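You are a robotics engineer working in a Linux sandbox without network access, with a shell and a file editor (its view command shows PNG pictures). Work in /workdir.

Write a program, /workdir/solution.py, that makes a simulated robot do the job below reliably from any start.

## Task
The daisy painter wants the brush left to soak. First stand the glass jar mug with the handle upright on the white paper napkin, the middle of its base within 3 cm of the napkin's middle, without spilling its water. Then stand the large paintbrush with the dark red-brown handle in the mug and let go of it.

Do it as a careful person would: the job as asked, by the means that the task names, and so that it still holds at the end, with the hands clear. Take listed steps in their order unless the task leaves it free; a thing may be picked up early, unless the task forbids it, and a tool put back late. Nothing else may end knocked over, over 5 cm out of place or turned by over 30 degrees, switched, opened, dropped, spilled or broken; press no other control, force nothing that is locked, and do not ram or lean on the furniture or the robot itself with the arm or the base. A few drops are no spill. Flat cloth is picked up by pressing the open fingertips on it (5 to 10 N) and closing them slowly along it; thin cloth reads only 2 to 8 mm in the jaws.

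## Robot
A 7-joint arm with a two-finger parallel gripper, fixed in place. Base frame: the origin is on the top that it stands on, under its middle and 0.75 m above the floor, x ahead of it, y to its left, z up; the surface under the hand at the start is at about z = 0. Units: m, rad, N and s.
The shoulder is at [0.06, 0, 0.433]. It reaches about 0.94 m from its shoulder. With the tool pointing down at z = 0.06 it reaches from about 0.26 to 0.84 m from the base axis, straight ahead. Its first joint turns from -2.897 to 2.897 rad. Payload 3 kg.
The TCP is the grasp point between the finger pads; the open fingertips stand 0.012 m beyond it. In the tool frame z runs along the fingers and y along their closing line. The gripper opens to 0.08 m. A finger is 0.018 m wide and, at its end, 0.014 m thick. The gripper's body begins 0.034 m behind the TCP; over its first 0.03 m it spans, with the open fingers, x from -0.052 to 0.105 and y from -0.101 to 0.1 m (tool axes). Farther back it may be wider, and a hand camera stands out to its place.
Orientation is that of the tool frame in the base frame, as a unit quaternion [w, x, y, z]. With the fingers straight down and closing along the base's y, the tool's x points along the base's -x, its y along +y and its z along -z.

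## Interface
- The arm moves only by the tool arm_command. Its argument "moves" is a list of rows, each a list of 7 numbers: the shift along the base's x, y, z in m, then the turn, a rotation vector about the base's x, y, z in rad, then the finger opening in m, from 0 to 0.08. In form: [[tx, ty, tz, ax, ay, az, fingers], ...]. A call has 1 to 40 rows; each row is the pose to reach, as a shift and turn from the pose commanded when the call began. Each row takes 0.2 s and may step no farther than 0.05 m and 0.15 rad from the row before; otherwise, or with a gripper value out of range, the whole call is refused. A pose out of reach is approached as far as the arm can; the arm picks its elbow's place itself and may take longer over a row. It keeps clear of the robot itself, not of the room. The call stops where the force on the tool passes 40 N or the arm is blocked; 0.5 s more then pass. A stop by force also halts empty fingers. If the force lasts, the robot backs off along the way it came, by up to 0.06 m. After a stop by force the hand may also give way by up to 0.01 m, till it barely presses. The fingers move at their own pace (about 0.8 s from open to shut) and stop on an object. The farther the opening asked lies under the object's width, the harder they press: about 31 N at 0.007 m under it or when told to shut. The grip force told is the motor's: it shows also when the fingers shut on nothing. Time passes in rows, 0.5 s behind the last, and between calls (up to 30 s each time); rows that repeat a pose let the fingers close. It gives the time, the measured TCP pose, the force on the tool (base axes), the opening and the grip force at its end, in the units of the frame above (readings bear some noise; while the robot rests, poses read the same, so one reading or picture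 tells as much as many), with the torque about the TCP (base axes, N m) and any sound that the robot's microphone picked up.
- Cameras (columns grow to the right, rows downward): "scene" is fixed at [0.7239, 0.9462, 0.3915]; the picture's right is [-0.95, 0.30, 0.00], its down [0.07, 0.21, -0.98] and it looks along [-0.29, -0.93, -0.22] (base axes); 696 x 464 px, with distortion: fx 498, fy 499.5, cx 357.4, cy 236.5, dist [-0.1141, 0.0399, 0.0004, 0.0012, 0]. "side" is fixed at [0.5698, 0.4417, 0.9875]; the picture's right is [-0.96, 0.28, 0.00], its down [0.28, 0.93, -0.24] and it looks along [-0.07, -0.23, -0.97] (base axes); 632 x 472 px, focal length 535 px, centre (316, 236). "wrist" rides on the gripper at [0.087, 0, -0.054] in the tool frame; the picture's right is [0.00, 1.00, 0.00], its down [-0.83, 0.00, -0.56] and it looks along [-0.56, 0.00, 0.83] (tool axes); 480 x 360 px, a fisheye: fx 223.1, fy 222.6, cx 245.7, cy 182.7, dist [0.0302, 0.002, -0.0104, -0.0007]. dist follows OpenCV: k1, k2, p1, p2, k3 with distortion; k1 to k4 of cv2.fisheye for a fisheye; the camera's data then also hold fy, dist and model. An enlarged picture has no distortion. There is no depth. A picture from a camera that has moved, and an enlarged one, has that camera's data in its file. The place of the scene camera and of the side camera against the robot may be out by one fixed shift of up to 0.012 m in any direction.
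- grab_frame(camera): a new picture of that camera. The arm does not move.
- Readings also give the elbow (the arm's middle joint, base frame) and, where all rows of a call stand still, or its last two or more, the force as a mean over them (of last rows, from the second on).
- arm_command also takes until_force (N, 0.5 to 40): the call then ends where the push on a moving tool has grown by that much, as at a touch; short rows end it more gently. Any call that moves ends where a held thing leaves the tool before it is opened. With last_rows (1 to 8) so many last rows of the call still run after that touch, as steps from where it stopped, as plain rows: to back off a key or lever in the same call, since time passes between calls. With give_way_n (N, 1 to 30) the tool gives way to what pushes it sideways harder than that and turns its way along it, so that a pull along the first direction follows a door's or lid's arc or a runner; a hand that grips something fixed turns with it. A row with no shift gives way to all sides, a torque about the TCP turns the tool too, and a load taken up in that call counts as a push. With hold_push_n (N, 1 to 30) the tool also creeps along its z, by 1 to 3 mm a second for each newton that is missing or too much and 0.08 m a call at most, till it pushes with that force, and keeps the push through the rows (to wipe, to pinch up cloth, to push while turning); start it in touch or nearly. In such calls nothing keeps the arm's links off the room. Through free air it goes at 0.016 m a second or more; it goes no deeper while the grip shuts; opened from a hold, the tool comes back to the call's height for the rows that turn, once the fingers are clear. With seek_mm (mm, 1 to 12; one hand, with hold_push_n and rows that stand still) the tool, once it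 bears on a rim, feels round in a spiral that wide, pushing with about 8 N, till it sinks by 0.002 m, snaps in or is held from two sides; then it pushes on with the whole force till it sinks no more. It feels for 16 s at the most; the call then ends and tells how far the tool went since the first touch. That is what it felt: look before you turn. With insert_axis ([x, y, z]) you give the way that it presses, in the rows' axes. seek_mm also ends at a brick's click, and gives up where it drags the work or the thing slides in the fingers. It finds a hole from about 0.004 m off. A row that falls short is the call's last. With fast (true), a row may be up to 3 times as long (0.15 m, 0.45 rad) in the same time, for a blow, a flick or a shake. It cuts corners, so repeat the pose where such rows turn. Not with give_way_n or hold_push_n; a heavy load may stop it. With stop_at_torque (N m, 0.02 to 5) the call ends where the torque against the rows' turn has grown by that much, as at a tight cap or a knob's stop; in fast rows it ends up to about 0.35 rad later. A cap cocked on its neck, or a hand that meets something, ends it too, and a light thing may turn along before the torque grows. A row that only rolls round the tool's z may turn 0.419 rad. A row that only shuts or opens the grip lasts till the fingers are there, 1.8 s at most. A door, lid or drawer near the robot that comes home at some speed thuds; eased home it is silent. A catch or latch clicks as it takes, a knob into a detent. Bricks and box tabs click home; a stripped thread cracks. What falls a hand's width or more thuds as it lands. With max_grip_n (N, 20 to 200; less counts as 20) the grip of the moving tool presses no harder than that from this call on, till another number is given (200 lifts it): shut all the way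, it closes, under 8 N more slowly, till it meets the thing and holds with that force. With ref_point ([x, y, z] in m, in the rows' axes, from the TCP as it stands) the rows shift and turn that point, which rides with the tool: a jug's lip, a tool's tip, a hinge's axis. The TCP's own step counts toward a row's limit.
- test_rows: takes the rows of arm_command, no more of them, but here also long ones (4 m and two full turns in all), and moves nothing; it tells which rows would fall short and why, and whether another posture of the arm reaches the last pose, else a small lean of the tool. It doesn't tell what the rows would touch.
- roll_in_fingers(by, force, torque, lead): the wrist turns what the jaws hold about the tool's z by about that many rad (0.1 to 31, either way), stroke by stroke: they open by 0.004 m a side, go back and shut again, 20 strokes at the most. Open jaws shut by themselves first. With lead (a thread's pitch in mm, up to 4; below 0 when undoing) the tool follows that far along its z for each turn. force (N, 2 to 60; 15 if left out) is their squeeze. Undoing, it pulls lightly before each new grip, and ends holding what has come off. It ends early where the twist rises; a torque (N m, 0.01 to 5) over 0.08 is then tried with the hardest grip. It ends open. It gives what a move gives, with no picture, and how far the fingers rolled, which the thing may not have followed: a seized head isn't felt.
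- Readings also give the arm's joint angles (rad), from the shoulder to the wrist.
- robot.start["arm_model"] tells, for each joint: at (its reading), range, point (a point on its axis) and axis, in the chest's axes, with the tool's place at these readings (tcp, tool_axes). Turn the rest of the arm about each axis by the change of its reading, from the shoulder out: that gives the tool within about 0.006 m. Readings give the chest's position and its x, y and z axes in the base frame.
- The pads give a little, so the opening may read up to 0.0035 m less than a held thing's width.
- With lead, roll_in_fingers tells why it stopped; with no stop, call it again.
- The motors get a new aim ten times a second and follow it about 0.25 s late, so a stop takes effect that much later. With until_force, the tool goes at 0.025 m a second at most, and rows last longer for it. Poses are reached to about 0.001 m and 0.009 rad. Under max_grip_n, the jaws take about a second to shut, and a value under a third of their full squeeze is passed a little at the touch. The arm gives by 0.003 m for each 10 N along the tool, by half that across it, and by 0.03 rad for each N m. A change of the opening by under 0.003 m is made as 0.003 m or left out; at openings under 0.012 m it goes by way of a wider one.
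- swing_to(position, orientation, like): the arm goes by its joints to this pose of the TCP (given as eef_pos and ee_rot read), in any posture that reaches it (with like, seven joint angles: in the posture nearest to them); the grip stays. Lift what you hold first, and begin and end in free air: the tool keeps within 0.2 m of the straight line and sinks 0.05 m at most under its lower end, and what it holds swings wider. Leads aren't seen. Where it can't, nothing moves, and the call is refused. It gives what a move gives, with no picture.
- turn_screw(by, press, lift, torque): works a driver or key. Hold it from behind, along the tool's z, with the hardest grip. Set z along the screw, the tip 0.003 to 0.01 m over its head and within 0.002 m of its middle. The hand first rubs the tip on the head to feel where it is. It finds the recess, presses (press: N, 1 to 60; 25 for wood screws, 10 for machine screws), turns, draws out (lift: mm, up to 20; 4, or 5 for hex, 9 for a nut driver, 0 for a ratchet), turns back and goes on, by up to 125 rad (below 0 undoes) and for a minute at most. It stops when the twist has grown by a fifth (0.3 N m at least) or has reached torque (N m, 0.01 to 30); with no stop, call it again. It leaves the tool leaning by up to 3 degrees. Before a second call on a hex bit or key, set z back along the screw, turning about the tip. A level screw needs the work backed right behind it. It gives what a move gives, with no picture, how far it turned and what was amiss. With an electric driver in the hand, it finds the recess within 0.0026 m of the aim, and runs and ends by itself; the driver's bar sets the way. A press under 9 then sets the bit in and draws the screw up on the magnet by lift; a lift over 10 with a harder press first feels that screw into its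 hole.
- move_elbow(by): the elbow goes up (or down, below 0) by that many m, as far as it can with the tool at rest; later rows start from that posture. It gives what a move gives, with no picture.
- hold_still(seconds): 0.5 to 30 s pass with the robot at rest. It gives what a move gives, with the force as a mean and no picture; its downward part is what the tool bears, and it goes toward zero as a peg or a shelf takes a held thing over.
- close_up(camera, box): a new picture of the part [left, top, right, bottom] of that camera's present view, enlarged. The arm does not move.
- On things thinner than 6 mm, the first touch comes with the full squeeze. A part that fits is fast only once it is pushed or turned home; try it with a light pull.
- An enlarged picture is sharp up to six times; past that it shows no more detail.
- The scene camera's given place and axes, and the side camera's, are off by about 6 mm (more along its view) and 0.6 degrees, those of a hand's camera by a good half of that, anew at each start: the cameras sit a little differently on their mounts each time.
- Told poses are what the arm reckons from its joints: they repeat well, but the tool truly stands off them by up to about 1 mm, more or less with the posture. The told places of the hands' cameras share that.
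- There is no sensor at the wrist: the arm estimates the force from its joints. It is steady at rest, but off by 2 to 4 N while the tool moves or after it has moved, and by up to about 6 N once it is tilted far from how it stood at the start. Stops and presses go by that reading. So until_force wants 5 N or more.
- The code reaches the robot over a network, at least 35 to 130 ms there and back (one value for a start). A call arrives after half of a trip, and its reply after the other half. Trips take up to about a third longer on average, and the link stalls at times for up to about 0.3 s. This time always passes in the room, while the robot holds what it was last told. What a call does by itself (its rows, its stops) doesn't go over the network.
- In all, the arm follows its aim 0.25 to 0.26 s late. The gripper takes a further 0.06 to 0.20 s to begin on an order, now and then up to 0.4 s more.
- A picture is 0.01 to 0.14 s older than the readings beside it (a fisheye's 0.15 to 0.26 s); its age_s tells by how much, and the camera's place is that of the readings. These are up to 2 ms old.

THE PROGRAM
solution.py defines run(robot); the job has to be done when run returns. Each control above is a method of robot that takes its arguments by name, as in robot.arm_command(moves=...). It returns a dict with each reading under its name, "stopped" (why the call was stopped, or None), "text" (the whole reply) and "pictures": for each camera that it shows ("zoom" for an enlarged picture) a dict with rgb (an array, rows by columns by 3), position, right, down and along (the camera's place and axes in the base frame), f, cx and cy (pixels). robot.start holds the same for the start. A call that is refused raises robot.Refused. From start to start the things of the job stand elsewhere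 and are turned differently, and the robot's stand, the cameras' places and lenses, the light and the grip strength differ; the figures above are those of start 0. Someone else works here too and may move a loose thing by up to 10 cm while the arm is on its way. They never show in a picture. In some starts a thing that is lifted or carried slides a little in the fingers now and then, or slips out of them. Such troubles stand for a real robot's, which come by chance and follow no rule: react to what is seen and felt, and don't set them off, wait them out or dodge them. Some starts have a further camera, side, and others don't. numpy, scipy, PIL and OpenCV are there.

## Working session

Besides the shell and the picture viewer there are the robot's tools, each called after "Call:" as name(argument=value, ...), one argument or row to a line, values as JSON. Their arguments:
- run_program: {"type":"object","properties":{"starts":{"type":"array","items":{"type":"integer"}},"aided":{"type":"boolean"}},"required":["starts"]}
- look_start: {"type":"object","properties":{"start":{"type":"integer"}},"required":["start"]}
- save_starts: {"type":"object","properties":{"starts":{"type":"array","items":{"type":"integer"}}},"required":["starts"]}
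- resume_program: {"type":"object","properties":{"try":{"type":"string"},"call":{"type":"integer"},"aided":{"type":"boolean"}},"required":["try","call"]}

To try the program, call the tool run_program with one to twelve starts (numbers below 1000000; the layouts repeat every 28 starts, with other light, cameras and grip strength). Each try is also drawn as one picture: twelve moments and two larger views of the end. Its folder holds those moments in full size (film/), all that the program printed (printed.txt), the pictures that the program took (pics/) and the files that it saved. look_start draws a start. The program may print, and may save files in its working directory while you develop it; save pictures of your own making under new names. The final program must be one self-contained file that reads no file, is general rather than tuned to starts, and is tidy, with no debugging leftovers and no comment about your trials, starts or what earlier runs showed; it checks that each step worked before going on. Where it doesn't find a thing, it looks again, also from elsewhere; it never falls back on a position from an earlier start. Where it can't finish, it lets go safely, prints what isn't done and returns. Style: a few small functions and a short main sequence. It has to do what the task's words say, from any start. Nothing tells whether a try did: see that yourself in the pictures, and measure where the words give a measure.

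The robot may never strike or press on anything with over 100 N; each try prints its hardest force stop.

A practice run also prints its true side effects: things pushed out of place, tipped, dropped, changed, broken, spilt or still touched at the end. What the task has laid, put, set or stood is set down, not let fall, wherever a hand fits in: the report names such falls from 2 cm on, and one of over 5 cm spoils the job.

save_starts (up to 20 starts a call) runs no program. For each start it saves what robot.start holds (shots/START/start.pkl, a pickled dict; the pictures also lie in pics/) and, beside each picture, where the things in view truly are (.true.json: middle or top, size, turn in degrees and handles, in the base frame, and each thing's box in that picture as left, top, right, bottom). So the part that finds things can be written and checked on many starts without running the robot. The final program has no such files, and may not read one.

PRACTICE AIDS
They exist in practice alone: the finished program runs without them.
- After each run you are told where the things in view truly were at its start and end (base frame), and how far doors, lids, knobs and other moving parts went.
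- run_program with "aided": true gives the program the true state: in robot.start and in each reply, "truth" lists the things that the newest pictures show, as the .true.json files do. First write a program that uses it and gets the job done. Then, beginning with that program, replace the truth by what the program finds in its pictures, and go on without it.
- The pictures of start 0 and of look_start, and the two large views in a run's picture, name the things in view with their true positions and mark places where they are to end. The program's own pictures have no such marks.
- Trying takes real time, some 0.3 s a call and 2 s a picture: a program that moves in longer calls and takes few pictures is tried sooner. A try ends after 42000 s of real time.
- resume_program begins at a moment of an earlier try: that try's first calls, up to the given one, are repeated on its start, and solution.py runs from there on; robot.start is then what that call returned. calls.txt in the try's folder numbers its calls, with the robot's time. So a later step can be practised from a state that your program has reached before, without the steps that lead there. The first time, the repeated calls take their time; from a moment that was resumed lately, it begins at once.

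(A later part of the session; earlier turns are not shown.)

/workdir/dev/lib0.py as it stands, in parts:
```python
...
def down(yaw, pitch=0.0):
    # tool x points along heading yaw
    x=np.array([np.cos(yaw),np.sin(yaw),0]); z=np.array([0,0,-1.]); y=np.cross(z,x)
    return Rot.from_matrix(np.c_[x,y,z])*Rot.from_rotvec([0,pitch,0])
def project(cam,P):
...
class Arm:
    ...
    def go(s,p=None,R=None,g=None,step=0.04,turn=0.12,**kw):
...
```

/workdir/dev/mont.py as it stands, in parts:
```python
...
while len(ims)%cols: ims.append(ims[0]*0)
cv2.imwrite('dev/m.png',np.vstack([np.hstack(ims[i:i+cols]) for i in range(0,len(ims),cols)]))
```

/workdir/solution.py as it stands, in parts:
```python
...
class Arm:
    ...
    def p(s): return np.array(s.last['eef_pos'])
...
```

```bash
cd /workdir && cat > dev/geo.py <<'E'
import sys; sys.path.insert(0,'dev')
from lib0 import *
def ortho(cam,c,u,v,w,h,res):
    i,j=np.meshgrid((np.arange(w)-(w-1)/2)*res,(np.arange(h)-(h-1)/2)*res)
    P=np.array(c)+i[...,None]*u+j[...,None]*v
    uv=project(cam,P).astype(np.float32)
    return cv2.remap(cam['rgb'],uv[...,0],uv[...,1],cv2.INTER_CUBIC)
E
python3 - <<'E'
import sys; sys.path.insert(0,'dev')
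from geo import *
o=pickle.load(open('runs/004_start1/out.pkl','rb'))
for c in o: print(c['position'],c['f'],c['rgb'].shape)
yaw=np.radians(43); d=np.array([np.cos(yaw),np.sin(yaw),0]); n=np.array([-d[1],d[0],0])
rows=[]
for k,z in ((1,0.005),(1,0.014),(4,0.005),(4,0.014)):
    im=ortho(o[k],[0.347,0.084,z]-0.04*d,d,-n,1000,300,0.0002)[:,:,::-1].copy()
    for y in range(0,300,25): cv2.line(im,(0,y),(15,y),(0,255,255),1)
    for x in range(0,1000,50): cv2.line(im,(x,0),(x,10),(0,255,255),1)
    rows.append(im)
cv2.imwrite('dev/m1.png',np.vstack(rows))
def pad(i,W,H):
    z=np.zeros((H,W,3),np.uint8); z[:i.shape[0],:i.shape[1]]=i[:H,:W]; return z
cv2.imwrite('dev/m2.png',np.vstack([np.hstack([pad(o[k]['rgb'][:,:,::-1],696,480) for k in r]) for r in ((3,6),(7,8))]))
E
```

```text
[0.3155 0.0275 0.1524] 223.1 (360, 480, 3)
[0.3155 0.0275 0.1524] 456.9 (480, 480, 3)
[0.3155 0.0275 0.1524] 537.8 (480, 480, 3)
[0.2613 0.0853 0.1525] 223.1 (360, 480, 3)
[0.2612 0.0854 0.1525] 374.4 (480, 480, 3)
[0.2612 0.0855 0.1525] 484.8 (480, 480, 3)
[0.2611 0.0855 0.1525] 760.3 (480, 480, 3)
[-0.4144  0.4351  0.3541] 3435.3 (460, 696, 3)
[-0.4144  0.4351  0.3541] 1427.4 (460, 696, 3)
```

View /workdir/dev/m1.png

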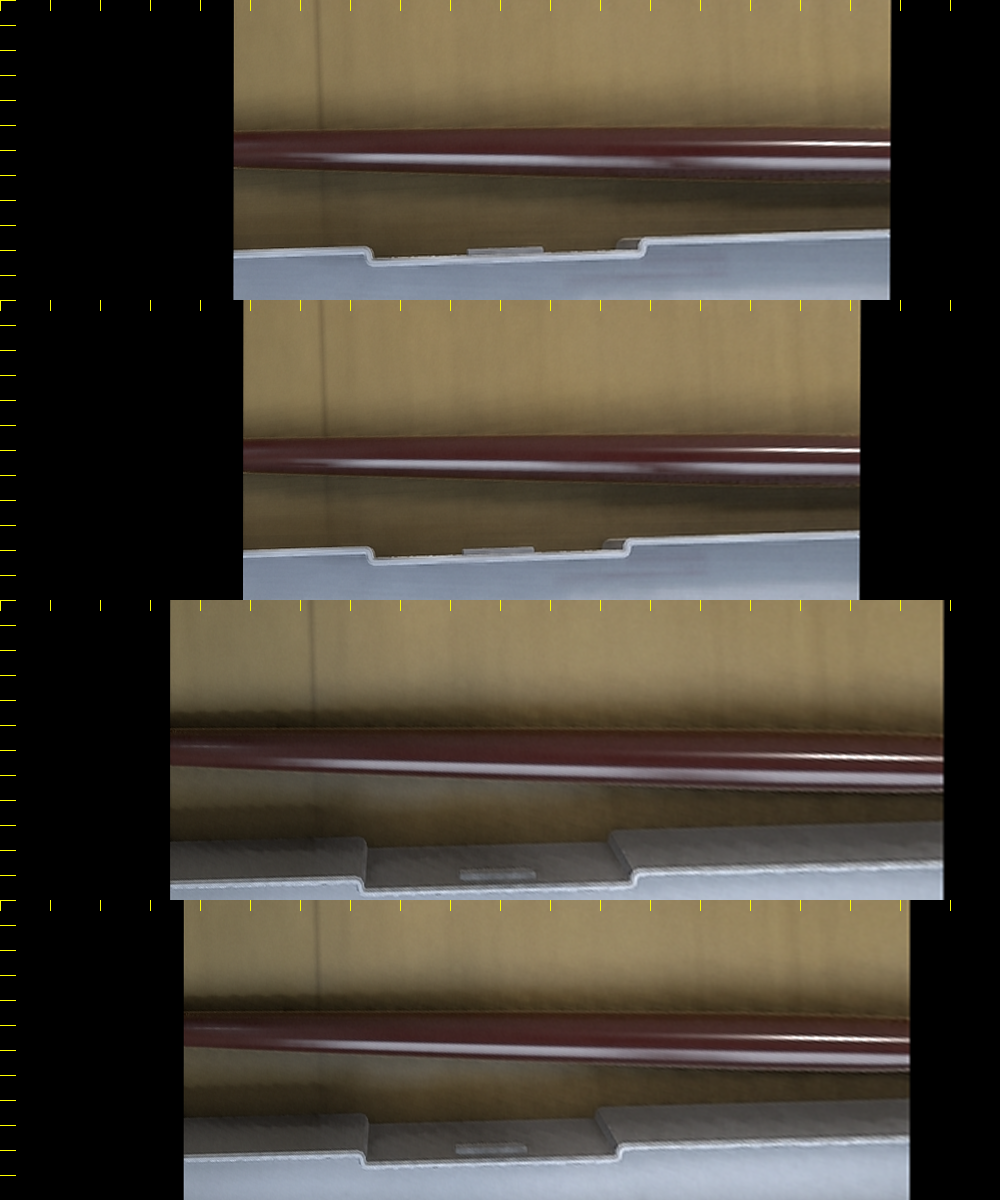

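View /workdir/dev/m2.png

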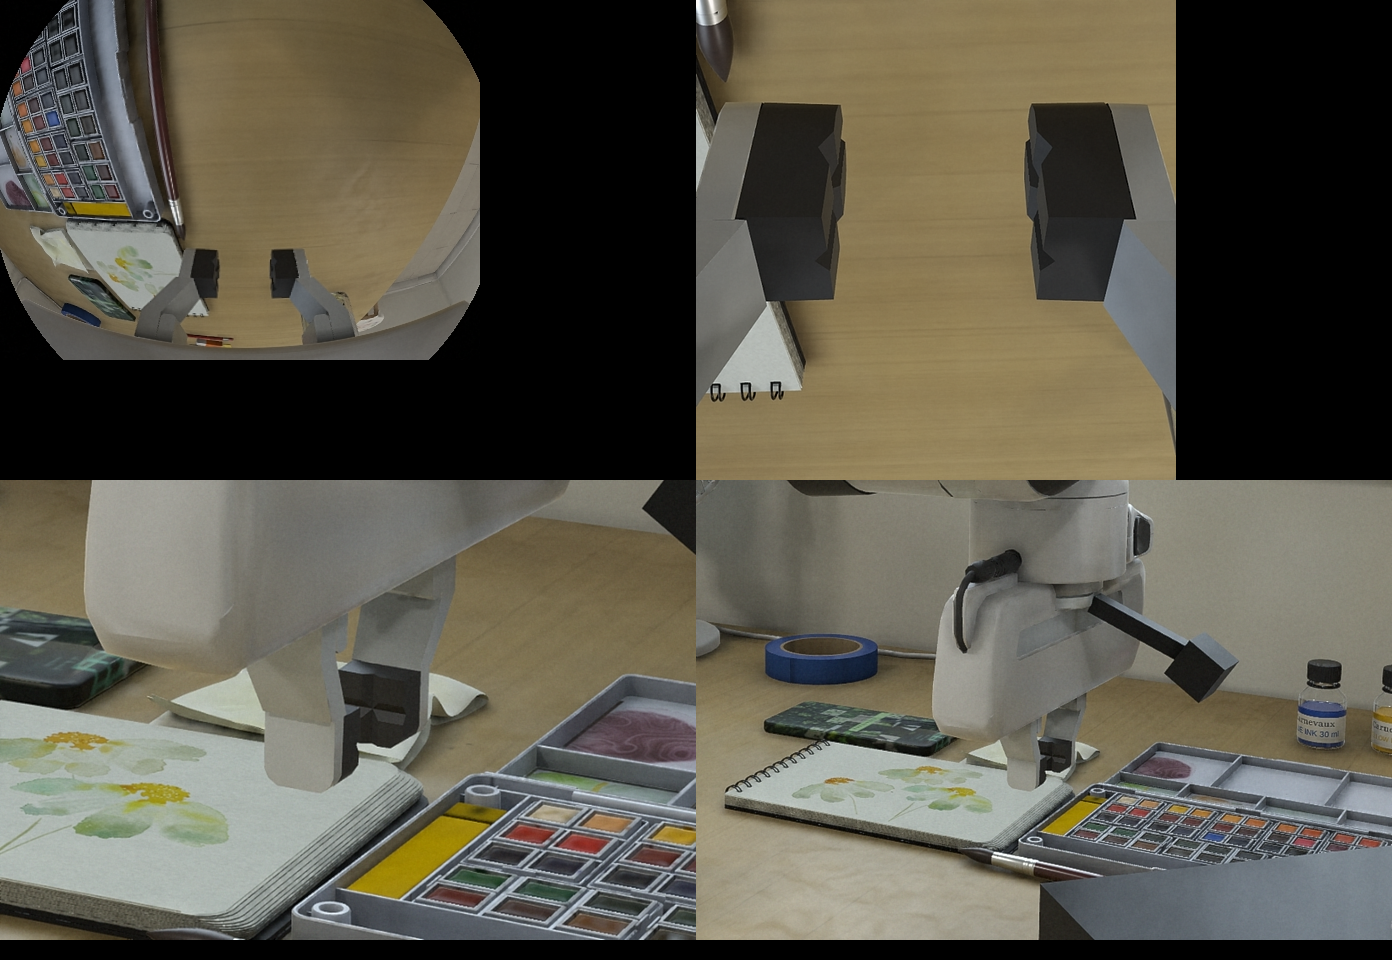

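```bash
cd /workdir && cat dev/lib0.py > solution.py; cat >> solution.py <<'E'
import re
def test(a,poses):
    rows=[[*map(float,np.array(p)-a.p),*map(float,(R*a.R.inv()).as_rotvec()),0.08] for p,R in poses]
    try: return a.r.test_rows(moves=rows)['text']
    except a.r.Refused as e: return 'REF '+str(e)
def run(robot):
    a=Arm(robot)
    a.go([0.5,0,0.33],down(np.pi))
    out=[]
    for yaw in (np.pi,np.pi+0.75,np.pi/2,0.75):
      for z in (0.013,0.05,0.1,0.15,0.2,0.25,0.3,0.35,0.4):
        R=down(yaw)
        rs=np.arange(0.42,0.2,-0.01)
        t=test(a,[([0.5,0,0.33],down((yaw+np.pi)/2)),([0.5,0,z],R)]+[([r,0,z],R) for r in rs])
        m=re.search(r'\(row (\d+): ([^;]*)',t)
        print(round(yaw,2),z,(round(rs[int(m.group(1))-3],2),m.group(2)) if m else t)
    for r in (0.56,0.62,0.7):
      for side in (1,-1):
       for tilt in (50,70,90):
        s=''
        for head in range(-120,121,15):
            # hand sits toward azimuth 180+head from the TCP; tool x (side=1) points up
            az=np.radians(180+head)
            yaw=az+np.pi if side==1 else az
            R0=down(yaw); 
            dy=(yaw-np.pi+np.pi)%(2*np.pi)-np.pi
            res='.'
            for dy_ in ([dy] if abs(dy)<1.5 else [dy,dy-np.sign(dy)*2*np.pi]):
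                if abs(dy_)>4.5: continue
                poses=[([r,0,0.33],down(np.pi+dy_*t)) for t in (0.33,0.66,1)]
                poses+=[([r,0,0.33],down(yaw,side*np.radians(tilt)*t)) for t in (0.25,0.5,0.75,1)]
                poses+=[([r,0,z],poses[-1][1]) for z in (0.3,0.25,0.2)]
                t=test(a,poses)
                if t.startswith('every'): res='O'
                elif res!='O':
                    m=re.search(r'\(row (\d+): joint (\d)',t); res=m.group(2) if m else ('b' if 'body' in t else '?')
            s+=res
        print(r,'cam up' if side==1 else 'cam dn',tilt,s)
E
```

```text
(no output)
```

Call:
run_program(
  starts=[0],
)

```text
start 0: the program ran to its end; ended at 56 s after 478 calls; force stops 0; side effects: none; picture: runs/005_start0/film.png
truly, at the start (base frame, m): glass jar mug middle [0.569, 0.466, 0.059], turned -135.0 degrees; paper napkin middle [0.684, 0.112, 0.003], its own corners [[0.68, 0.175, 0.0], [0.68, 0.175, 0.001], [0.679, 0.17, 0.015], [0.685, 0.17, 0.012]], 24% lying open; large round paintbrush middle [0.417, 0.155, 0.005], turned 43.0 degrees; clean water glass middle [0.364, -0.131, 0.046], turned -135.0 degrees; vermilion paint pan middle [0.428, -0.028, 0.007], turned -135.0 degrees; red orange paint pan middle [0.439, -0.017, 0.007], turned -136.0 degrees; sky blue paint pan middle [0.413, -0.014, 0.007], turned -135.0 degrees; mauve paint pan middle [0.425, -0.002, 0.007], turned -135.0 degrees; orange paint pan middle [0.454, -0.002, 0.007], turned -135.0 degrees; leaf green paint pan middle [0.399, 0.0, 0.007], turned -135.0 degrees; rose paint pan middle [0.44, 0.013, 0.007], turned -135.0 degrees; slate grey paint pan middle [0.411, 0.012, 0.007], turned -135.0 degrees;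 pan tray middle [0.419, -0.008, 0.007], turned -135.0 degrees; yellow orange paint pan middle [0.466, 0.01, 0.007], turned -135.0 degrees; blue black paint pan middle [0.426, 0.027, 0.007], turned -135.0 degrees; long sponge strip middle [0.379, -0.012, 0.007]
truly, at the end (base frame, m): glass jar mug middle [0.569, 0.466, 0.059], turned -135.0 degrees; paper napkin middle [0.684, 0.112, 0.003], its own corners [[0.68, 0.175, 0.0], [0.68, 0.175, 0.001], [0.679, 0.17, 0.015], [0.685, 0.17, 0.012]], 24% lying open; large round paintbrush middle [0.417, 0.155, 0.005], turned 43.0 degrees; gamboge paint pan middle [0.481, 0.025, 0.007], turned -135.0 degrees; yellow orange paint pan middle [0.466, 0.01, 0.007], turned -135.0 degrees; deep yellow paint pan middle [0.492, 0.036, 0.007], turned -135.0 degrees; orange paint pan middle [0.454, -0.002, 0.007], turned -135.0 degrees; mid yellow paint pan middle [0.507, 0.051, 0.007], turned -135.0 degrees; madder paint pan middle [0.467, 0.039, 0.007], turned -135.0 degrees; maroon paint pan middle [0.452, 0.024, 0.007], turned -134.0 degrees; carmine paint pan middle [0.478, 0.051, 0.007], turned -135.0 degrees; rose paint pan middle [0.44, 0.013, 0.007], turned -135.0 degrees; red orange paint pan middle [0.439, -0.017, 0.007], turned -136.0 degrees; lemon yellow paint pan middle [0.519, 0.063, 0.007], turned -135.0 degrees; pan tray middle [0.472, 0.045, 0.007], turned -135.0 degrees; crimson paint pan middle [0.493, 0.066, 0.007], turned -135.0 degrees
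), "the arm would meet the robot's body")
3.89 0.05 (np.float64(0.22), "the arm would meet the robot's body")
3.89 0.1 (np.float64(0.22), "the arm would meet the robot's body")
3.89 0.15 (np.float64(0.26), 'joint 3, 4 at its end (1 is at the shoulder)')
3.89 0.2 (np.float64(0.31), 'joint 4 at its end (1 is at the shoulder)')
3.89 0.25 (np.float64(0.31), 'joint 2, 4 at its end (1 is at the shoulder)')
3.89 0.3 (np.float64(0.31), "the arm would meet the robot's body")
3.89 0.35 (np.float64(0.28), "the arm would meet the robot's body")
3.89 0.4 (np.float64(0.24), "the arm would meet the robot's body")
1.57 0.013 (np.float64(0.24), "the arm would meet the robot's body")
1.57 0.05 (np.float64(0.26), 'joint 4, 6 at its end (1 is at the shoulder)')
1.57 0.1 (np.float64(0.25), "the arm would meet the robot's body")
1.57 0.15 (np.float64(0.27), 'joint 4 at its end (1 is at the shoulder)')
1.57 0.2 (np.float64(0.31), 'joint 4 at its end (1 is at the shoulder)')
1.57 0.25 (np.float64(0.31), 'joint 4 at its end (1 is at the shoulder)')
1.57 0.3 (np.float64(0.3), 'joint 2, 4 at its end (1 is at the shoulder)')
1.57 0.35 (np.float64(0.27), 'joint 2, 4 at its end (1 is at the shoulder)')
1.57 0.4 (np.float64(0.24), 'joint 4, 7 at its end (1 is at the shoulder)')
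0.75 0.013 (np.float64(0.22), "the arm would meet the robot's body")
0.75 0.05 (np.float64(0.23), "the arm would meet the robot's body")
0.75 0.1 (np.float64(0.22), "the arm would meet the robot's body")
0.75 0.15 (np.float64(0.28), 'joint 4 at its end (1 is at the shoulder)')
0.75 0.2 (np.float64(0.31), 'joint 4 at its end (1 is at the shoulder)')
0.75 0.25 (np.float64(0.31), 'joint 4 at its end (1 is at the shoulder)')
0.75 0.3 (np.float64(0.3), 'joint 2, 4 at its end (1 is at the shoulder)')
0.75 0.35 (np.float64(0.27), 'joint 2, 4 at its end (1 is at the shoulder)')
0.75 0.4 (np.float64(0.26), "the arm would meet the robot's body")
0.56 cam up 50 OOOOOOOO2OOOOOOOO
0.56 cam up 70 OOOOOOOO2OOOOOOOO
0.56 cam up 90 OOOOOOOO2OOOOOOOO
0.56 cam dn 50 OOOOOOOOOOOOOOOOO
0.56 cam dn 70 OOOOOOO25OOOOOOOO
0.56 cam dn 90 OOOOO2225OOOOOOOO
0.62 cam up 50 OOOOOOOO7OOOOOOOO
0.62 cam up 70 OOOOOOOO7OOOOOOOO
0.62 cam up 90 OOOOOOOO7OOOOOOOO
0.62 cam dn 50 OOOOOOOOOOOOOOOOO
0.62 cam dn 70 OOOOOOO55OOOOOOOO
0.62 cam dn 90 OOOOO2225OOOOOOOO
0.7 cam up 50 OOOOOOOO77OOOOOOO
0.7 cam up 70 OOOOOOOO77OOOOOOO
0.7 cam up 90 ?OOOOOOO77OOOOOO?
0.7 cam dn 50 OOOOOOOOOOOOOOOOO
0.7 cam dn 70 OOOOOOO55OOOOOOOO
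0.7 cam dn 90 2OOOO2255OOOOOOO2
```

```bash
cd /workdir && cat $(ls -d runs/* | tail -1)/printed.txt
```

```text
3.14 0.013 (np.float64(0.25), "the arm would meet the robot's body")
3.14 0.05 (np.float64(0.26), 'joint 4, 6 at its end (1 is at the shoulder)')
3.14 0.1 (np.float64(0.26), "the arm would meet the robot's body")
3.14 0.15 (np.float64(0.25), "the arm would meet the robot's body")
3.14 0.2 (np.float64(0.31), 'joint 4 at its end (1 is at the shoulder)')
3.14 0.25 (np.float64(0.32), 'joint 4 at its end (1 is at the shoulder)')
3.14 0.3 (np.float64(0.3), 'joint 2, 4 at its end (1 is at the shoulder)')
3.14 0.35 (np.float64(0.28), "the arm would meet the robot's body")
3.14 0.4 (np.float64(0.24), "the arm would meet the robot's body")
3.89 0.013 (np.float64(0.23), "the arm would meet the robot's body")
3.89 0.05 (np.float64(0.22), "the arm would meet the robot's body")
3.89 0.1 (np.float64(0.22), "the arm would meet the robot's body")
3.89 0.15 (np.float64(0.26), 'joint 3, 4 at its end (1 is at the shoulder)')
3.89 0.2 (np.float64(0.31), 'joint 4 at its end (1 is at the shoulder)')
3.89 0.25 (np.float64(0.31), 'joint 2, 4 at its end (1 is at the shoulder)')
3.89 0.3 (np.float64(0.31), "the arm would meet the robot's body")
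3.89 0.35 (np.float64(0.28), "the arm would meet the robot's body")
3.89 0.4 (np.float64(0.24), "the arm would meet the robot's body")
1.57 0.013 (np.float64(0.24), "the arm would meet the robot's body")
1.57 0.05 (np.float64(0.26), 'joint 4, 6 at its end (1 is at the shoulder)')
1.57 0.1 (np.float64(0.25), "the arm would meet the robot's body")
1.57 0.15 (np.float64(0.27), 'joint 4 at its end (1 is at the shoulder)')
1.57 0.2 (np.float64(0.31), 'joint 4 at its end (1 is at the shoulder)')
1.57 0.25 (np.float64(0.31), 'joint 4 at its end (1 is at the shoulder)')
1.57 0.3 (np.float64(0.3), 'joint 2, 4 at its end (1 is at the shoulder)')
1.57 0.35 (np.float64(0.27), 'joint 2, 4 at its end (1 is at the shoulder)')
1.57 0.4 (np.float64(0.24), 'joint 4, 7 at its end (1 is at the shoulder)')
0.75 0.013 (np.float64(0.22), "the arm would meet the robot's body")
0.75 0.05 (np.float64(0.23), "the arm would meet the robot's body")
0.75 0.1 (np.float64(0.22), "the arm would meet the robot's body")
0.75 0.15 (np.float64(0.28), 'joint 4 at its end (1 is at the shoulder)')
0.75 0.2 (np.float64(0.31), 'joint 4 at its end (1 is at the shoulder)')
0.75 0.25 (np.float64(0.31), 'joint 4 at its end (1 is at the shoulder)')
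0.75 0.3 (np.float64(0.3), 'joint 2, 4 at its end (1 is at the shoulder)')
0.75 0.35 (np.float64(0.27), 'joint 2, 4 at its end (1 is at the shoulder)')
0.75 0.4 (np.float64(0.26), "the arm would meet the robot's body")
0.56 cam up 50 OOOOOOOO2OOOOOOOO
0.56 cam up 70 OOOOOOOO2OOOOOOOO
0.56 cam up 90 OOOOOOOO2OOOOOOOO
0.56 cam dn 50 OOOOOOOOOOOOOOOOO
0.56 cam dn 70 OOOOOOO25OOOOOOOO
0.56 cam dn 90 OOOOO2225OOOOOOOO
0.62 cam up 50 OOOOOOOO7OOOOOOOO
0.62 cam up 70 OOOOOOOO7OOOOOOOO
0.62 cam up 90 OOOOOOOO7OOOOOOOO
0.62 cam dn 50 OOOOOOOOOOOOOOOOO
0.62 cam dn 70 OOOOOOO55OOOOOOOO
0.62 cam dn 90 OOOOO2225OOOOOOOO
0.7 cam up 50 OOOOOOOO77OOOOOOO
0.7 cam up 70 OOOOOOOO77OOOOOOO
0.7 cam up 90 ?OOOOOOO77OOOOOO?
0.7 cam dn 50 OOOOOOOOOOOOOOOOO
0.7 cam dn 70 OOOOOOO55OOOOOOOO
0.7 cam dn 90 2OOOO2255OOOOOOO2
```

```bash
cd /workdir && cat > dev/lib1.py <<'E'
import numpy as np, cv2, pickle
from scipy.spatial.transform import Rotation

UP=np.array([0,0,1.0])
def heading(a): return np.array([np.cos(a),np.sin(a),0.0])
def azimuth(p): return np.arctan2(p[1],p[0])
def wrap(a): return (a+np.pi)%(2*np.pi)-np.pi
def tool_rotation(yaw,pitch=0.0):
    return Rotation.from_euler('ZXY',[yaw,np.pi,pitch])
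def project(cam,P):
    P=np.asarray(P,float)-cam['position']
    x,y,z=P@cam['right'],P@cam['down'],P@cam['along']
    m=cam.get('model')
    if m=='fisheye':
        r=np.hypot(x,y)+1e-12; t=np.arctan2(r,z); k=cam['dist']
        td=t*(1+k[0]*t**2+k[1]*t**4+k[2]*t**6+k[3]*t**8); a,b=x*td/r,y*td/r
    else:
        a,b=x/z,y/z
        if m=='radial':
            k1,k2,p1,p2,k3=cam['dist']; r2=a*a+b*b; g=1+k1*r2+k2*r2*r2+k3*r2**3
            a,b=a*g+2*p1*a*b+p2*(r2+2*a*a), b*g+p1*(r2+2*b*b)+2*p2*a*b
    return np.stack([cam['f']*a+cam['cx'],cam.get('fy',cam['f'])*b+cam['cy']],-1)
class Arm:
    def __init__(s,robot):
        s.robot=robot; s.state=robot.start; s.opening=0.08; s.log=[]
    @property
    def pos(s): return np.array(s.state['eef_pos'])
    @property
    def rot(s): return Rotation.from_quat(np.roll(s.state['ee_rot'],-1))
    @property
    def yaw(s): return azimuth(np.cross(s.rot.apply([0,1,0]),-UP))
    @property
    def pitch(s):
        m=s.rot.as_matrix(); return np.arctan2(m[2,0],-m[2,2])
    def move(s,pos=None,yaw=None,pitch=0.0,speed=0.2,**options):
        start=s.pos; pos=start if pos is None else np.array(pos,float); yaw=s.yaw if yaw is None else yaw
        def chart(p,yaw,pitch):
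            return np.array([np.hypot(p[0],p[1]),azimuth(p),p[2],wrap(yaw-azimuth(p)-np.pi-0.79),pitch])
        a,b=chart(start,s.yaw,s.pitch),chart(pos,yaw,pitch)
        d=b-a
        length=np.linalg.norm([d[0],d[1]*max(a[0],b[0]),d[2]]); turn=np.hypot(d[1]+d[3],d[4])
        n=int(np.ceil(max(length/speed/0.2,turn/(0.45*speed),1)))+1
        t=np.arange(1,n+1)/n; t=t-np.sin(2*np.pi*t)/(2*np.pi)*0.2 if speed>=0.2 else t-np.sin(2*np.pi*t)/(2*np.pi)*0.8
        path=[(c[0]*heading(c[1])+c[2]*UP,tool_rotation(c[3]+c[1]+np.pi+0.79,c[4])) for c in a+t[:,None]*d]
        for i in range(0,n,39):
            p0,r0=s.pos,s.rot
            rows=[[*(p-p0),*(r*r0.inv()).as_rotvec(),s.opening] for p,r in path[i:i+39]]
            s.state=s.robot.arm_command(moves=np.array(rows+rows[-1:]).tolist(),**options)
            if s.state['stopped']: break
        st=s.state
        print('mv',np.round(pos,3),'->',st['eef_pos'],'F',st['contact_force'],'w',st['gripper_width'],st['finger_force'],'q',np.round(st['joint angles'],2).tolist(),st['stopped'] or '', [k+str(st[k]) for k in st if 'sound' in k or 'short' in k or 'heard' in k] or '')
        return not s.state['stopped'] and np.linalg.norm(s.pos-pos)<0.005
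    def grip(s,w,**options):
        s.opening=w
        s.state=s.robot.arm_command(moves=[[0,0,0,0,0,0,w]]*2,**options)
        st=s.state
        print('grip',w,'->',st['eef_pos'],'F',st['contact_force'],'w',st['gripper_width'],st['finger_force'],st['stopped'] or '')
        return s.state['gripper_width']
    def snap(s,tag,P=None,half=None,camera='wrist'):
        r=s.robot.grab_frame(camera=camera); cam=r['pictures'][camera]
        rec=dict(tag=tag,cam=cam,truth=r.get('truth'),pos=s.pos,rot=s.rot.as_matrix(),width=s.state['gripper_width'])
        if P is not None:
            u,v=project(cam,P); H,W=cam['rgb'].shape[:2]
            rec['zoom']=s.robot.close_up(camera=camera,box=[int(max(0,u-half)),int(max(0,v-half)),int(min(W,u+half)),int(min(H,v+half))])['pictures']['zoom']
        s.log.append(rec)
        return {t['name']:t for t in r.get('truth') or []}
E
cat dev/lib1.py > solution.py; cat >> solution.py <<'E'
def mugpos(T):
    t=T['glass jar mug']; p=np.array(t['centre'])-0.0165*heading(np.radians(t['yaw'])); p[2]=0; return p
def job(a):
    T={t['name']:t for t in a.robot.start['truth']}
    def upd(*args,**kw):
        N=a.snap(*args,**kw)
        for k in ('glass jar mug','paper napkin','large round paintbrush'):
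            if k in N and k in T and np.linalg.norm(np.array(N[k]['centre'])-T[k]['centre'])>0.003: print('   CHANGED',k,T[k]['centre'],N[k]['centre'],N[k].get('yaw'),N[k].get('tilt'))
        T.update(N)
    a.snap('fingers',a.pos,110)
    nap=np.array(T['paper napkin']['centre'])*[1,1,0]
    a.move(nap+0.22*UP,azimuth(nap)+np.pi); upd('napkin',nap,70)
    nap=np.array(T['paper napkin']['centre'])*[1,1,0]
    for i in range(3):
        m=mugpos(T)
        a.move(m+0.2*UP,azimuth(m)+np.pi); upd('mug',m+0.118*UP,70)
        if np.linalg.norm(mugpos(T)-m)<0.002: break
    a.move(m+0.14*UP); upd('muglow')
    a.move(m+0.106*UP,until_force=8)
    a.grip(0.0)
    a.move(m+0.146*UP,speed=0.05); upd('lifted'); a.snap('lifted_s',m+0.12*UP,60,'scene')
    d=(nap-m)/np.linalg.norm(nap-m)
    a.move(nap-0.12*d+0.146*UP,speed=0.1); upd('carry')
    nap=np.array(T['paper napkin']['centre'])*[1,1,0]
    a.move(nap+0.146*UP,speed=0.1); upd('over')
    a.move(nap+0.104*UP,speed=0.05,until_force=8)
    a.grip(0.08)
    a.move(nap+0.2*UP); upd('placed',nap+0.118*UP,70); a.snap('placed_s',nap+0.06*UP,60,'scene')
    for i in range(4):
        t=T['large round paintbrush']; c=np.array(t['centre'])*[1,1,0]; d=heading(np.radians(t['yaw'])); yaw=azimuth(-d)
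        if i==0:
            a.move(c*max(1,0.39/np.linalg.norm(c))+0.18*UP,yaw); upd('brush',c,110)
            a.grip(0.018)
            continue
        g=c-(0.1125-0.017)*d
        a.move(g*max(1,0.37/np.linalg.norm(g))+0.07*UP,yaw)
        a.move(g+0.04*UP,yaw); upd('brushlow',g,60)
        if np.linalg.norm(np.array(T['large round paintbrush']['centre'])[:2]-c[:2])<0.002: break
    n=np.cross(UP,d)
    g=g+n*(0.009-0.0036-0.0012)
    a.move(g+0.035*UP,yaw)
    a.move(g+0.013*UP,yaw,speed=0.05,until_force=6); upd('down',g,60)
    a.grip(0.0)
    a.move(g+0.06*UP,yaw,speed=0.05); upd('held',a.pos+0.06*d,90)
    a.move(g*max(1,0.38/np.linalg.norm(g))+0.1*UP,yaw)
    a.move(a.pos*[1,1,0]+0.25*UP,yaw)
    m=mugpos(T); yaw=azimuth(m)+np.pi+2.36
    a.move(m+0.25*UP,yaw); upd('heldover')
    tip=np.array([-0.208,0,0.0085])
    def tipto(P,pitch,**kw): return a.move(P-tool_rotation(yaw,pitch).apply(tip),yaw,pitch,**kw)
    a.move(m+0.36*UP,yaw,0.6)
    tipto(m+0.15*UP,1.4); upd('aim',m+0.12*UP,60); a.snap('aim_s',m+0.2*UP,130,'scene')
    tipto(m+0.016*UP-0.018*heading(yaw),1.4,speed=0.08,until_force=8); upd('in')
    tipto(m+0.016*UP-0.02*heading(yaw),1.25,speed=0.08,until_force=8); a.snap('in_s',m+0.12*UP,100,'scene')
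    a.grip(0.05); upd('rel')
    a.move(a.pos-0.08*a.rot.apply([0,0,1])+0.03*UP,yaw,1.25); upd('back')
    a.move(m+0.36*UP,yaw,0); upd('end',m+0.12*UP,70); a.snap('end_s',m+0.12*UP,100,'scene')
def run(robot):
    a=Arm(robot)
    try: job(a)
    finally: pickle.dump(a.log,open('log.pkl','wb'))
E
python3 -c "
import sys; sys.path.insert(0,'dev')
from lib1 import *
print(tool_rotation(np.pi).as_matrix().round(2)); print(tool_rotation(0,0.3).as_matrix().round(2))"
```

```text
[[-1.  0.  0.]
 [ 0.  1.  0.]
 [ 0.  0. -1.]]
[[ 0.96  0.    0.3 ]
 [ 0.   -1.   -0.  ]
 [ 0.3   0.   -0.96]]
```

Call:
run_program(
  starts=[2],
  aided=true,
)

```text
start 2: the program ran to its end; ended at 72 s after 67 calls; force stops 0; side effects: none; picture: runs/006_start2/film.png
truly, at the start (base frame, m): glass jar mug middle [0.397, 0.067, 0.059], turned 0.0 degrees; paper napkin middle [0.437, 0.405, 0.003], its own corners [[0.395, 0.357, 0.0], [0.396, 0.357, 0.001], [0.4, 0.36, 0.015], [0.395, 0.365, 0.012]], 24% lying open; large round paintbrush middle [0.596, 0.186, 0.005], turned 178.0 degrees
truly, at the end (base frame, m): glass jar mug middle [0.454, 0.404, 0.062], turned -1.0 degrees; paper napkin middle [0.438, 0.403, 0.003], its own corners [[0.396, 0.355, 0.0], [0.397, 0.357, 0.001], [0.402, 0.358, 0.017], [0.399, 0.362, 0.015]], 24% lying open; large round paintbrush middle [0.596, 0.186, 0.005], turned 178.0 degrees; daisy painting middle [0.395, 0.27, 0.011], its own corners [[0.294, 0.194, 0.011], [0.5, 0.2, 0.011], [0.495, 0.346, 0.011], [0.29, 0.339, 0.011]], 100% lying open; short sponge piece middle [0.532, 0.312, 0.007]; white paint pan middle [0.552, 0.322, 0.007], turned 0.0 degrees; sketchbook middle [0.397, 0.27, 0.007], turned 2.0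 degrees; scarlet paint pan middle [0.552, 0.302, 0.007], turned 0.0 degrees; flesh tint paint pan middle [0.569, 0.322, 0.007], turned 0.0 degrees; phone middle [0.285, 0.405, 0.005], turned 2.0 degrees; lid middle [0.63, 0.57, 0.063], turned -15.0 degrees; pan tray middle [0.56, 0.302, 0.007], turned 0.0 degrees; long sponge strip middle [0.531, 0.269, 0.007]; bright red paint pan middle [0.568, 0.302, 0.007], turned 0.0 degrees; deep violet paint pan middle [0.552, 0.281, 0.007], turned 0.0 degrees; lemon yellow paint pan middle [0.59, 0.322, 0.007], turned 0.0 degrees
truly, parts that move: phone volume button slides from 0 (shut) to 1 (open) mm: -0 at the start, -0 to -0 on the way, -0 at the end; phone power button slides from 0 (shut) to 1 (open) mm: -0 at the start, -0 to -0 on the way, -0 at the end
5 0.2  ] -> [0.4366, 0.4044, 0.2005] F [-3.4, 1.1, 1.9] w 0.08 0.0 q [0.61, 0.4, 0.2, 2.21, -0.14, 0.55, 0.74]  
   CHANGED glass jar mug [0.454, 0.405, 0.095] [0.454, 0.404, 0.062] -1.0 1
mv [0.596 0.186 0.18 ] -> [0.5962, 0.1868, 0.1792] F [-1.4, 0.7, 0.6] w 0.08 0.1 q [-0.31, 0.58, 0.63, 2.12, -0.6, 0.62, -2.37]  
grip 0.018 -> [0.5961, 0.1869, 0.1791] F [-1.4, 0.7, 0.6] w 0.0185 0.0 
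mv [0.691 0.183 0.07 ] -> [0.6908, 0.1818, 0.0702] F [-2.0, 3.4, 1.4] w 0.0185 0.1 q [-0.16, 1.0, 0.48, 1.65, -0.68, 0.67, -2.43]  
mv [0.691 0.183 0.04 ] -> [0.6923, 0.1831, 0.0404] F [-1.9, 0.9, 1.3] w 0.0185 0.0 q [-0.14, 1.07, 0.45, 1.61, -0.7, 0.63, -2.43]  
mv [0.691 0.178 0.035] -> [0.6909, 0.1788, 0.035] F [-1.5, 1.2, 1.0] w 0.0185 0.1 q [-0.14, 1.08, 0.44, 1.61, -0.7, 0.62, -2.43]  
mv [0.691 0.178 0.013] -> [0.6906, 0.1788, 0.0269] F [-1.5, 0.7, 2.8] w 0.0185 0.1 q [-0.13, 1.1, 0.44, 1.59, -0.7, 0.62, -2.42] stopped in row 3: the force on the tool changed by as much as was asked; the commanded pose now lies on the row's line, as far along as the tool got 
grip 0.0 -> [0.6911, 0.1788, 0.0265] F [-1.3, 0.7, 1.3] w 0.0 30.1 
mv [0.691 0.178 0.06 ] -> [0.6915, 0.1783, 0.06] F [-1.2, 1.9, 0.3] w 0.0 30.6 q [-0.16, 1.02, 0.46, 1.64, -0.68, 0.65, -2.43]  
mv [0.691 0.178 0.1  ] -> [0.6909, 0.1783, 0.1] F [-0.6, 3.2, -0.4] w 0.0 30.3 q [-0.19, 0.94, 0.5, 1.7, -0.66, 0.69, -2.44]  
mv [0.691 0.178 0.25 ] -> [0.691, 0.1786, 0.2501] F [-2.5, 3.1, 1.5] w 0.0 30.1 q [-0.31, 0.66, 0.66, 1.78, -0.5, 0.88, -2.53]  
mv [0.438 0.404 0.25 ] -> [0.4375, 0.404, 0.2502] F [-0.2, 0.3, -1.0] w 0.0 30.1 q [-0.0, 0.42, 0.83, 2.19, -0.47, 0.72, -1.96]  
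mv [0.438 0.404 0.36 ] -> [0.4373, 0.4041, 0.3602] F [-1.2, 1.3, 1.0] w 0.0 30.0 q [0.12, 0.01, 0.77, 2.35, -0.94, 0.6, -1.47]  
mv [0.464 0.403 0.356] -> [0.4646, 0.4036, 0.3554] F [-2.1, 3.3, 1.8] w 0.0 30.0 q [0.3, 0.22, 0.76, 2.38, -1.95, 1.27, -0.63]  
mv [0.446 0.404 0.222] -> [0.4466, 0.4036, 0.2233] F [-1.0, 2.7, 1.0] w 0.0 30.0 q [0.43, 0.61, 0.66, 2.33, -2.11, 1.55, -0.45]  
mv [0.475 0.403 0.216] -> [0.475, 0.4038, 0.2163] F [0.1, 4.0, 0.6] w 0.0 30.0 q [0.34, 0.59, 0.67, 2.28, -2.11, 1.34, -0.52]  
grip 0.05 -> [0.4752, 0.4035, 0.2161] F [-0.5, 4.6, 0.9] w 0.0503 0.1 
mv [0.399 0.406 0.271] -> [0.3993, 0.4053, 0.2707] F [-3.1, 3.5, -0.7] w 0.0503 0.0 q [0.35, 0.38, 0.82, 2.43, -1.89, 1.35, -0.54]  
mv [0.438 0.404 0.36 ] -> [0.4375, 0.4047, 0.359] F [-1.9, 2.4, 0.7] w 0.0503 0.1 q [-0.23, 0.21, 1.09, 2.13, -0.23, 0.93, -2.12]
```

```bash
cd /workdir && cat $(ls -d runs/* | tail -1)/printed.txt
```

```text
mv [0.437 0.405 0.22 ] -> [0.4367, 0.4047, 0.2196] F [-1.0, 1.8, 0.4] w 0.08 0.1 q [0.44, 0.37, 0.38, 2.21, -0.24, 0.6, 0.24]  
mv [0.38  0.067 0.2  ] -> [0.3807, 0.067, 0.1999] F [-2.3, 1.8, 1.3] w 0.08 0.0 q [0.06, -0.08, 0.16, 2.95, 0.05, 0.27, -0.01]  
mv [0.38  0.067 0.14 ] -> [0.3807, 0.0668, 0.1399] F [-2.7, 2.2, 1.0] w 0.08 0.1 q [0.13, 0.2, 0.02, 2.91, -0.2, 0.04, 0.17]  
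mv [0.38  0.067 0.106] -> [0.3805, 0.0668, 0.1062] F [-0.6, 3.7, 2.5] w 0.08 0.0 q [0.21, 0.35, -0.05, 2.86, -0.21, -0.08, 0.19]  
grip 0.0 -> [0.3807, 0.0672, 0.1094] F [-3.6, 0.8, 9.0] w 0.0608 43.0 
mv [0.38  0.067 0.146] -> [0.38, 0.067, 0.143] F [0.3, 1.7, -4.0] w 0.0604 41.4 q [0.09, 0.18, 0.06, 2.91, -0.19, 0.05, 0.16]  
   CHANGED glass jar mug [0.397, 0.067, 0.059] [0.397, 0.067, 0.092] -1.0 0
mv [0.417 0.287 0.146] -> [0.4172, 0.2864, 0.1458] F [-1.5, 1.7, -4.6] w 0.0604 41.3 q [0.52, 0.36, 0.13, 2.51, -0.16, 0.28, 0.61]  
   CHANGED glass jar mug [0.397, 0.067, 0.092] [0.434, 0.286, 0.095] -1.0 0
mv [0.437 0.405 0.146] -> [0.4371, 0.405, 0.1464] F [-2.3, 0.9, -4.0] w 0.0604 41.4 q [0.64, 0.53, 0.16, 2.18, -0.19, 0.45, 0.77]  
   CHANGED glass jar mug [0.434, 0.286, 0.095] [0.454, 0.405, 0.095] -1.0 0
mv [0.437 0.405 0.104] -> [0.4375, 0.4053, 0.1139] F [-0.9, 0.3, -1.7] w 0.0604 41.1 q [0.66, 0.61, 0.14, 2.15, -0.21, 0.39, 0.79] stopped in row 6: the force on the tool changed by as much as was asked; the commanded pose now lies on the row's line, as far along as the tool got 
grip 0.08 -> [0.4374, 0.4053, 0.1131] F [-0.3, 0.3, 0.2] w 0.08 0.1 
mv [0.437 0.405 0.2  ] -> [0.4366, 0.4044, 0.2005] F [-3.4, 1.1, 1.9] w 0.08 0.0 q [0.61, 0.4, 0.2, 2.21, -0.14, 0.55, 0.74]  
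   CHANGED glass jar mug [0.454, 0.405, 0.095] [0.454, 0.404, 0.062] -1.0 1
mv [0.596 0.186 0.18 ] -> [0.5962, 0.1868, 0.1792] F [-1.4, 0.7, 0.6] w 0.08 0.1 q [-0.31, 0.58, 0.63, 2.12, -0.6, 0.62, -2.37]  
grip 0.018 -> [0.5961, 0.1869, 0.1791] F [-1.4, 0.7, 0.6] w 0.0185 0.0 
mv [0.691 0.183 0.07 ] -> [0.6908, 0.1818, 0.0702] F [-2.0, 3.4, 1.4] w 0.0185 0.1 q [-0.16, 1.0, 0.48, 1.65, -0.68, 0.67, -2.43]  
mv [0.691 0.183 0.04 ] -> [0.6923, 0.1831, 0.0404] F [-1.9, 0.9, 1.3] w 0.0185 0.0 q [-0.14, 1.07, 0.45, 1.61, -0.7, 0.63, -2.43]  
mv [0.691 0.178 0.035] -> [0.6909, 0.1788, 0.035] F [-1.5, 1.2, 1.0] w 0.0185 0.1 q [-0.14, 1.08, 0.44, 1.61, -0.7, 0.62, -2.43]  
mv [0.691 0.178 0.013] -> [0.6906, 0.1788, 0.0269] F [-1.5, 0.7, 2.8] w 0.0185 0.1 q [-0.13, 1.1, 0.44, 1.59, -0.7, 0.62, -2.42] stopped in row 3: the force on the tool changed by as much as was asked; the commanded pose now lies on the row's line, as far along as the tool got 
grip 0.0 -> [0.6911, 0.1788, 0.0265] F [-1.3, 0.7, 1.3] w 0.0 30.1 
mv [0.691 0.178 0.06 ] -> [0.6915, 0.1783, 0.06] F [-1.2, 1.9, 0.3] w 0.0 30.6 q [-0.16, 1.02, 0.46, 1.64, -0.68, 0.65, -2.43]  
mv [0.691 0.178 0.1  ] -> [0.6909, 0.1783, 0.1] F [-0.6, 3.2, -0.4] w 0.0 30.3 q [-0.19, 0.94, 0.5, 1.7, -0.66, 0.69, -2.44]  
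mv [0.691 0.178 0.25 ] -> [0.691, 0.1786, 0.2501] F [-2.5, 3.1, 1.5] w 0.0 30.1 q [-0.31, 0.66, 0.66, 1.78, -0.5, 0.88, -2.53]  
mv [0.438 0.404 0.25 ] -> [0.4375, 0.404, 0.2502] F [-0.2, 0.3, -1.0] w 0.0 30.1 q [-0.0, 0.42, 0.83, 2.19, -0.47, 0.72, -1.96]  
mv [0.438 0.404 0.36 ] -> [0.4373, 0.4041, 0.3602] F [-1.2, 1.3, 1.0] w 0.0 30.0 q [0.12, 0.01, 0.77, 2.35, -0.94, 0.6, -1.47]  
mv [0.464 0.403 0.356] -> [0.4646, 0.4036, 0.3554] F [-2.1, 3.3, 1.8] w 0.0 30.0 q [0.3, 0.22, 0.76, 2.38, -1.95, 1.27, -0.63]  
mv [0.446 0.404 0.222] -> [0.4466, 0.4036, 0.2233] F [-1.0, 2.7, 1.0] w 0.0 30.0 q [0.43, 0.61, 0.66, 2.33, -2.11, 1.55, -0.45]  
mv [0.475 0.403 0.216] -> [0.475, 0.4038, 0.2163] F [0.1, 4.0, 0.6] w 0.0 30.0 q [0.34, 0.59, 0.67, 2.28, -2.11, 1.34, -0.52]  
grip 0.05 -> [0.4752, 0.4035, 0.2161] F [-0.5, 4.6, 0.9] w 0.0503 0.1 
mv [0.399 0.406 0.271] -> [0.3993, 0.4053, 0.2707] F [-3.1, 3.5, -0.7] w 0.0503 0.0 q [0.35, 0.38, 0.82, 2.43, -1.89, 1.35, -0.54]  
mv [0.438 0.404 0.36 ] -> [0.4375, 0.4047, 0.359] F [-1.9, 2.4, 0.7] w 0.0503 0.1 q [-0.23, 0.21, 1.09, 2.13, -0.23, 0.93, -2.12]  
```

```bash
cd /workdir && cat > dev/show.py <<'E'
import sys,pickle,cv2,numpy as np,glob
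run=sys.argv[1]; run=sorted(glob.glob('runs/*'))[int(run)] if run.startswith('-') else glob.glob(f'runs/{run}*')[0]
L=pickle.load(open(run+'/log.pkl','rb'))
cols=int(sys.argv[2]); ims=[]
for key in sys.argv[3:]:
    tag,_,z=key.partition(':')
    for r in L:
        if r['tag']==tag:
            im=(r['zoom'] if z else r['cam'])['rgb'][:,:,::-1].copy()
            s=min(480/im.shape[0],560/im.shape[1]); im=cv2.resize(im,None,fx=s,fy=s,interpolation=cv2.INTER_CUBIC)
            c=np.zeros((480,560,3),np.uint8); c[:im.shape[0],:im.shape[1]]=im[:480,:560]
            cv2.putText(c,key,(5,20),0,0.7,(0,255,255),2); ims.append(c)
while len(ims)%cols: ims.append(ims[0]*0)
cv2.imwrite('dev/m.png',np.vstack([np.hstack(ims[i:i+cols]) for i in range(0,len(ims),cols)]))
E
python3 dev/show.py -1 3 down:z brushlow:z lifted carry placed:z in_s
```

```text
(no output)
```

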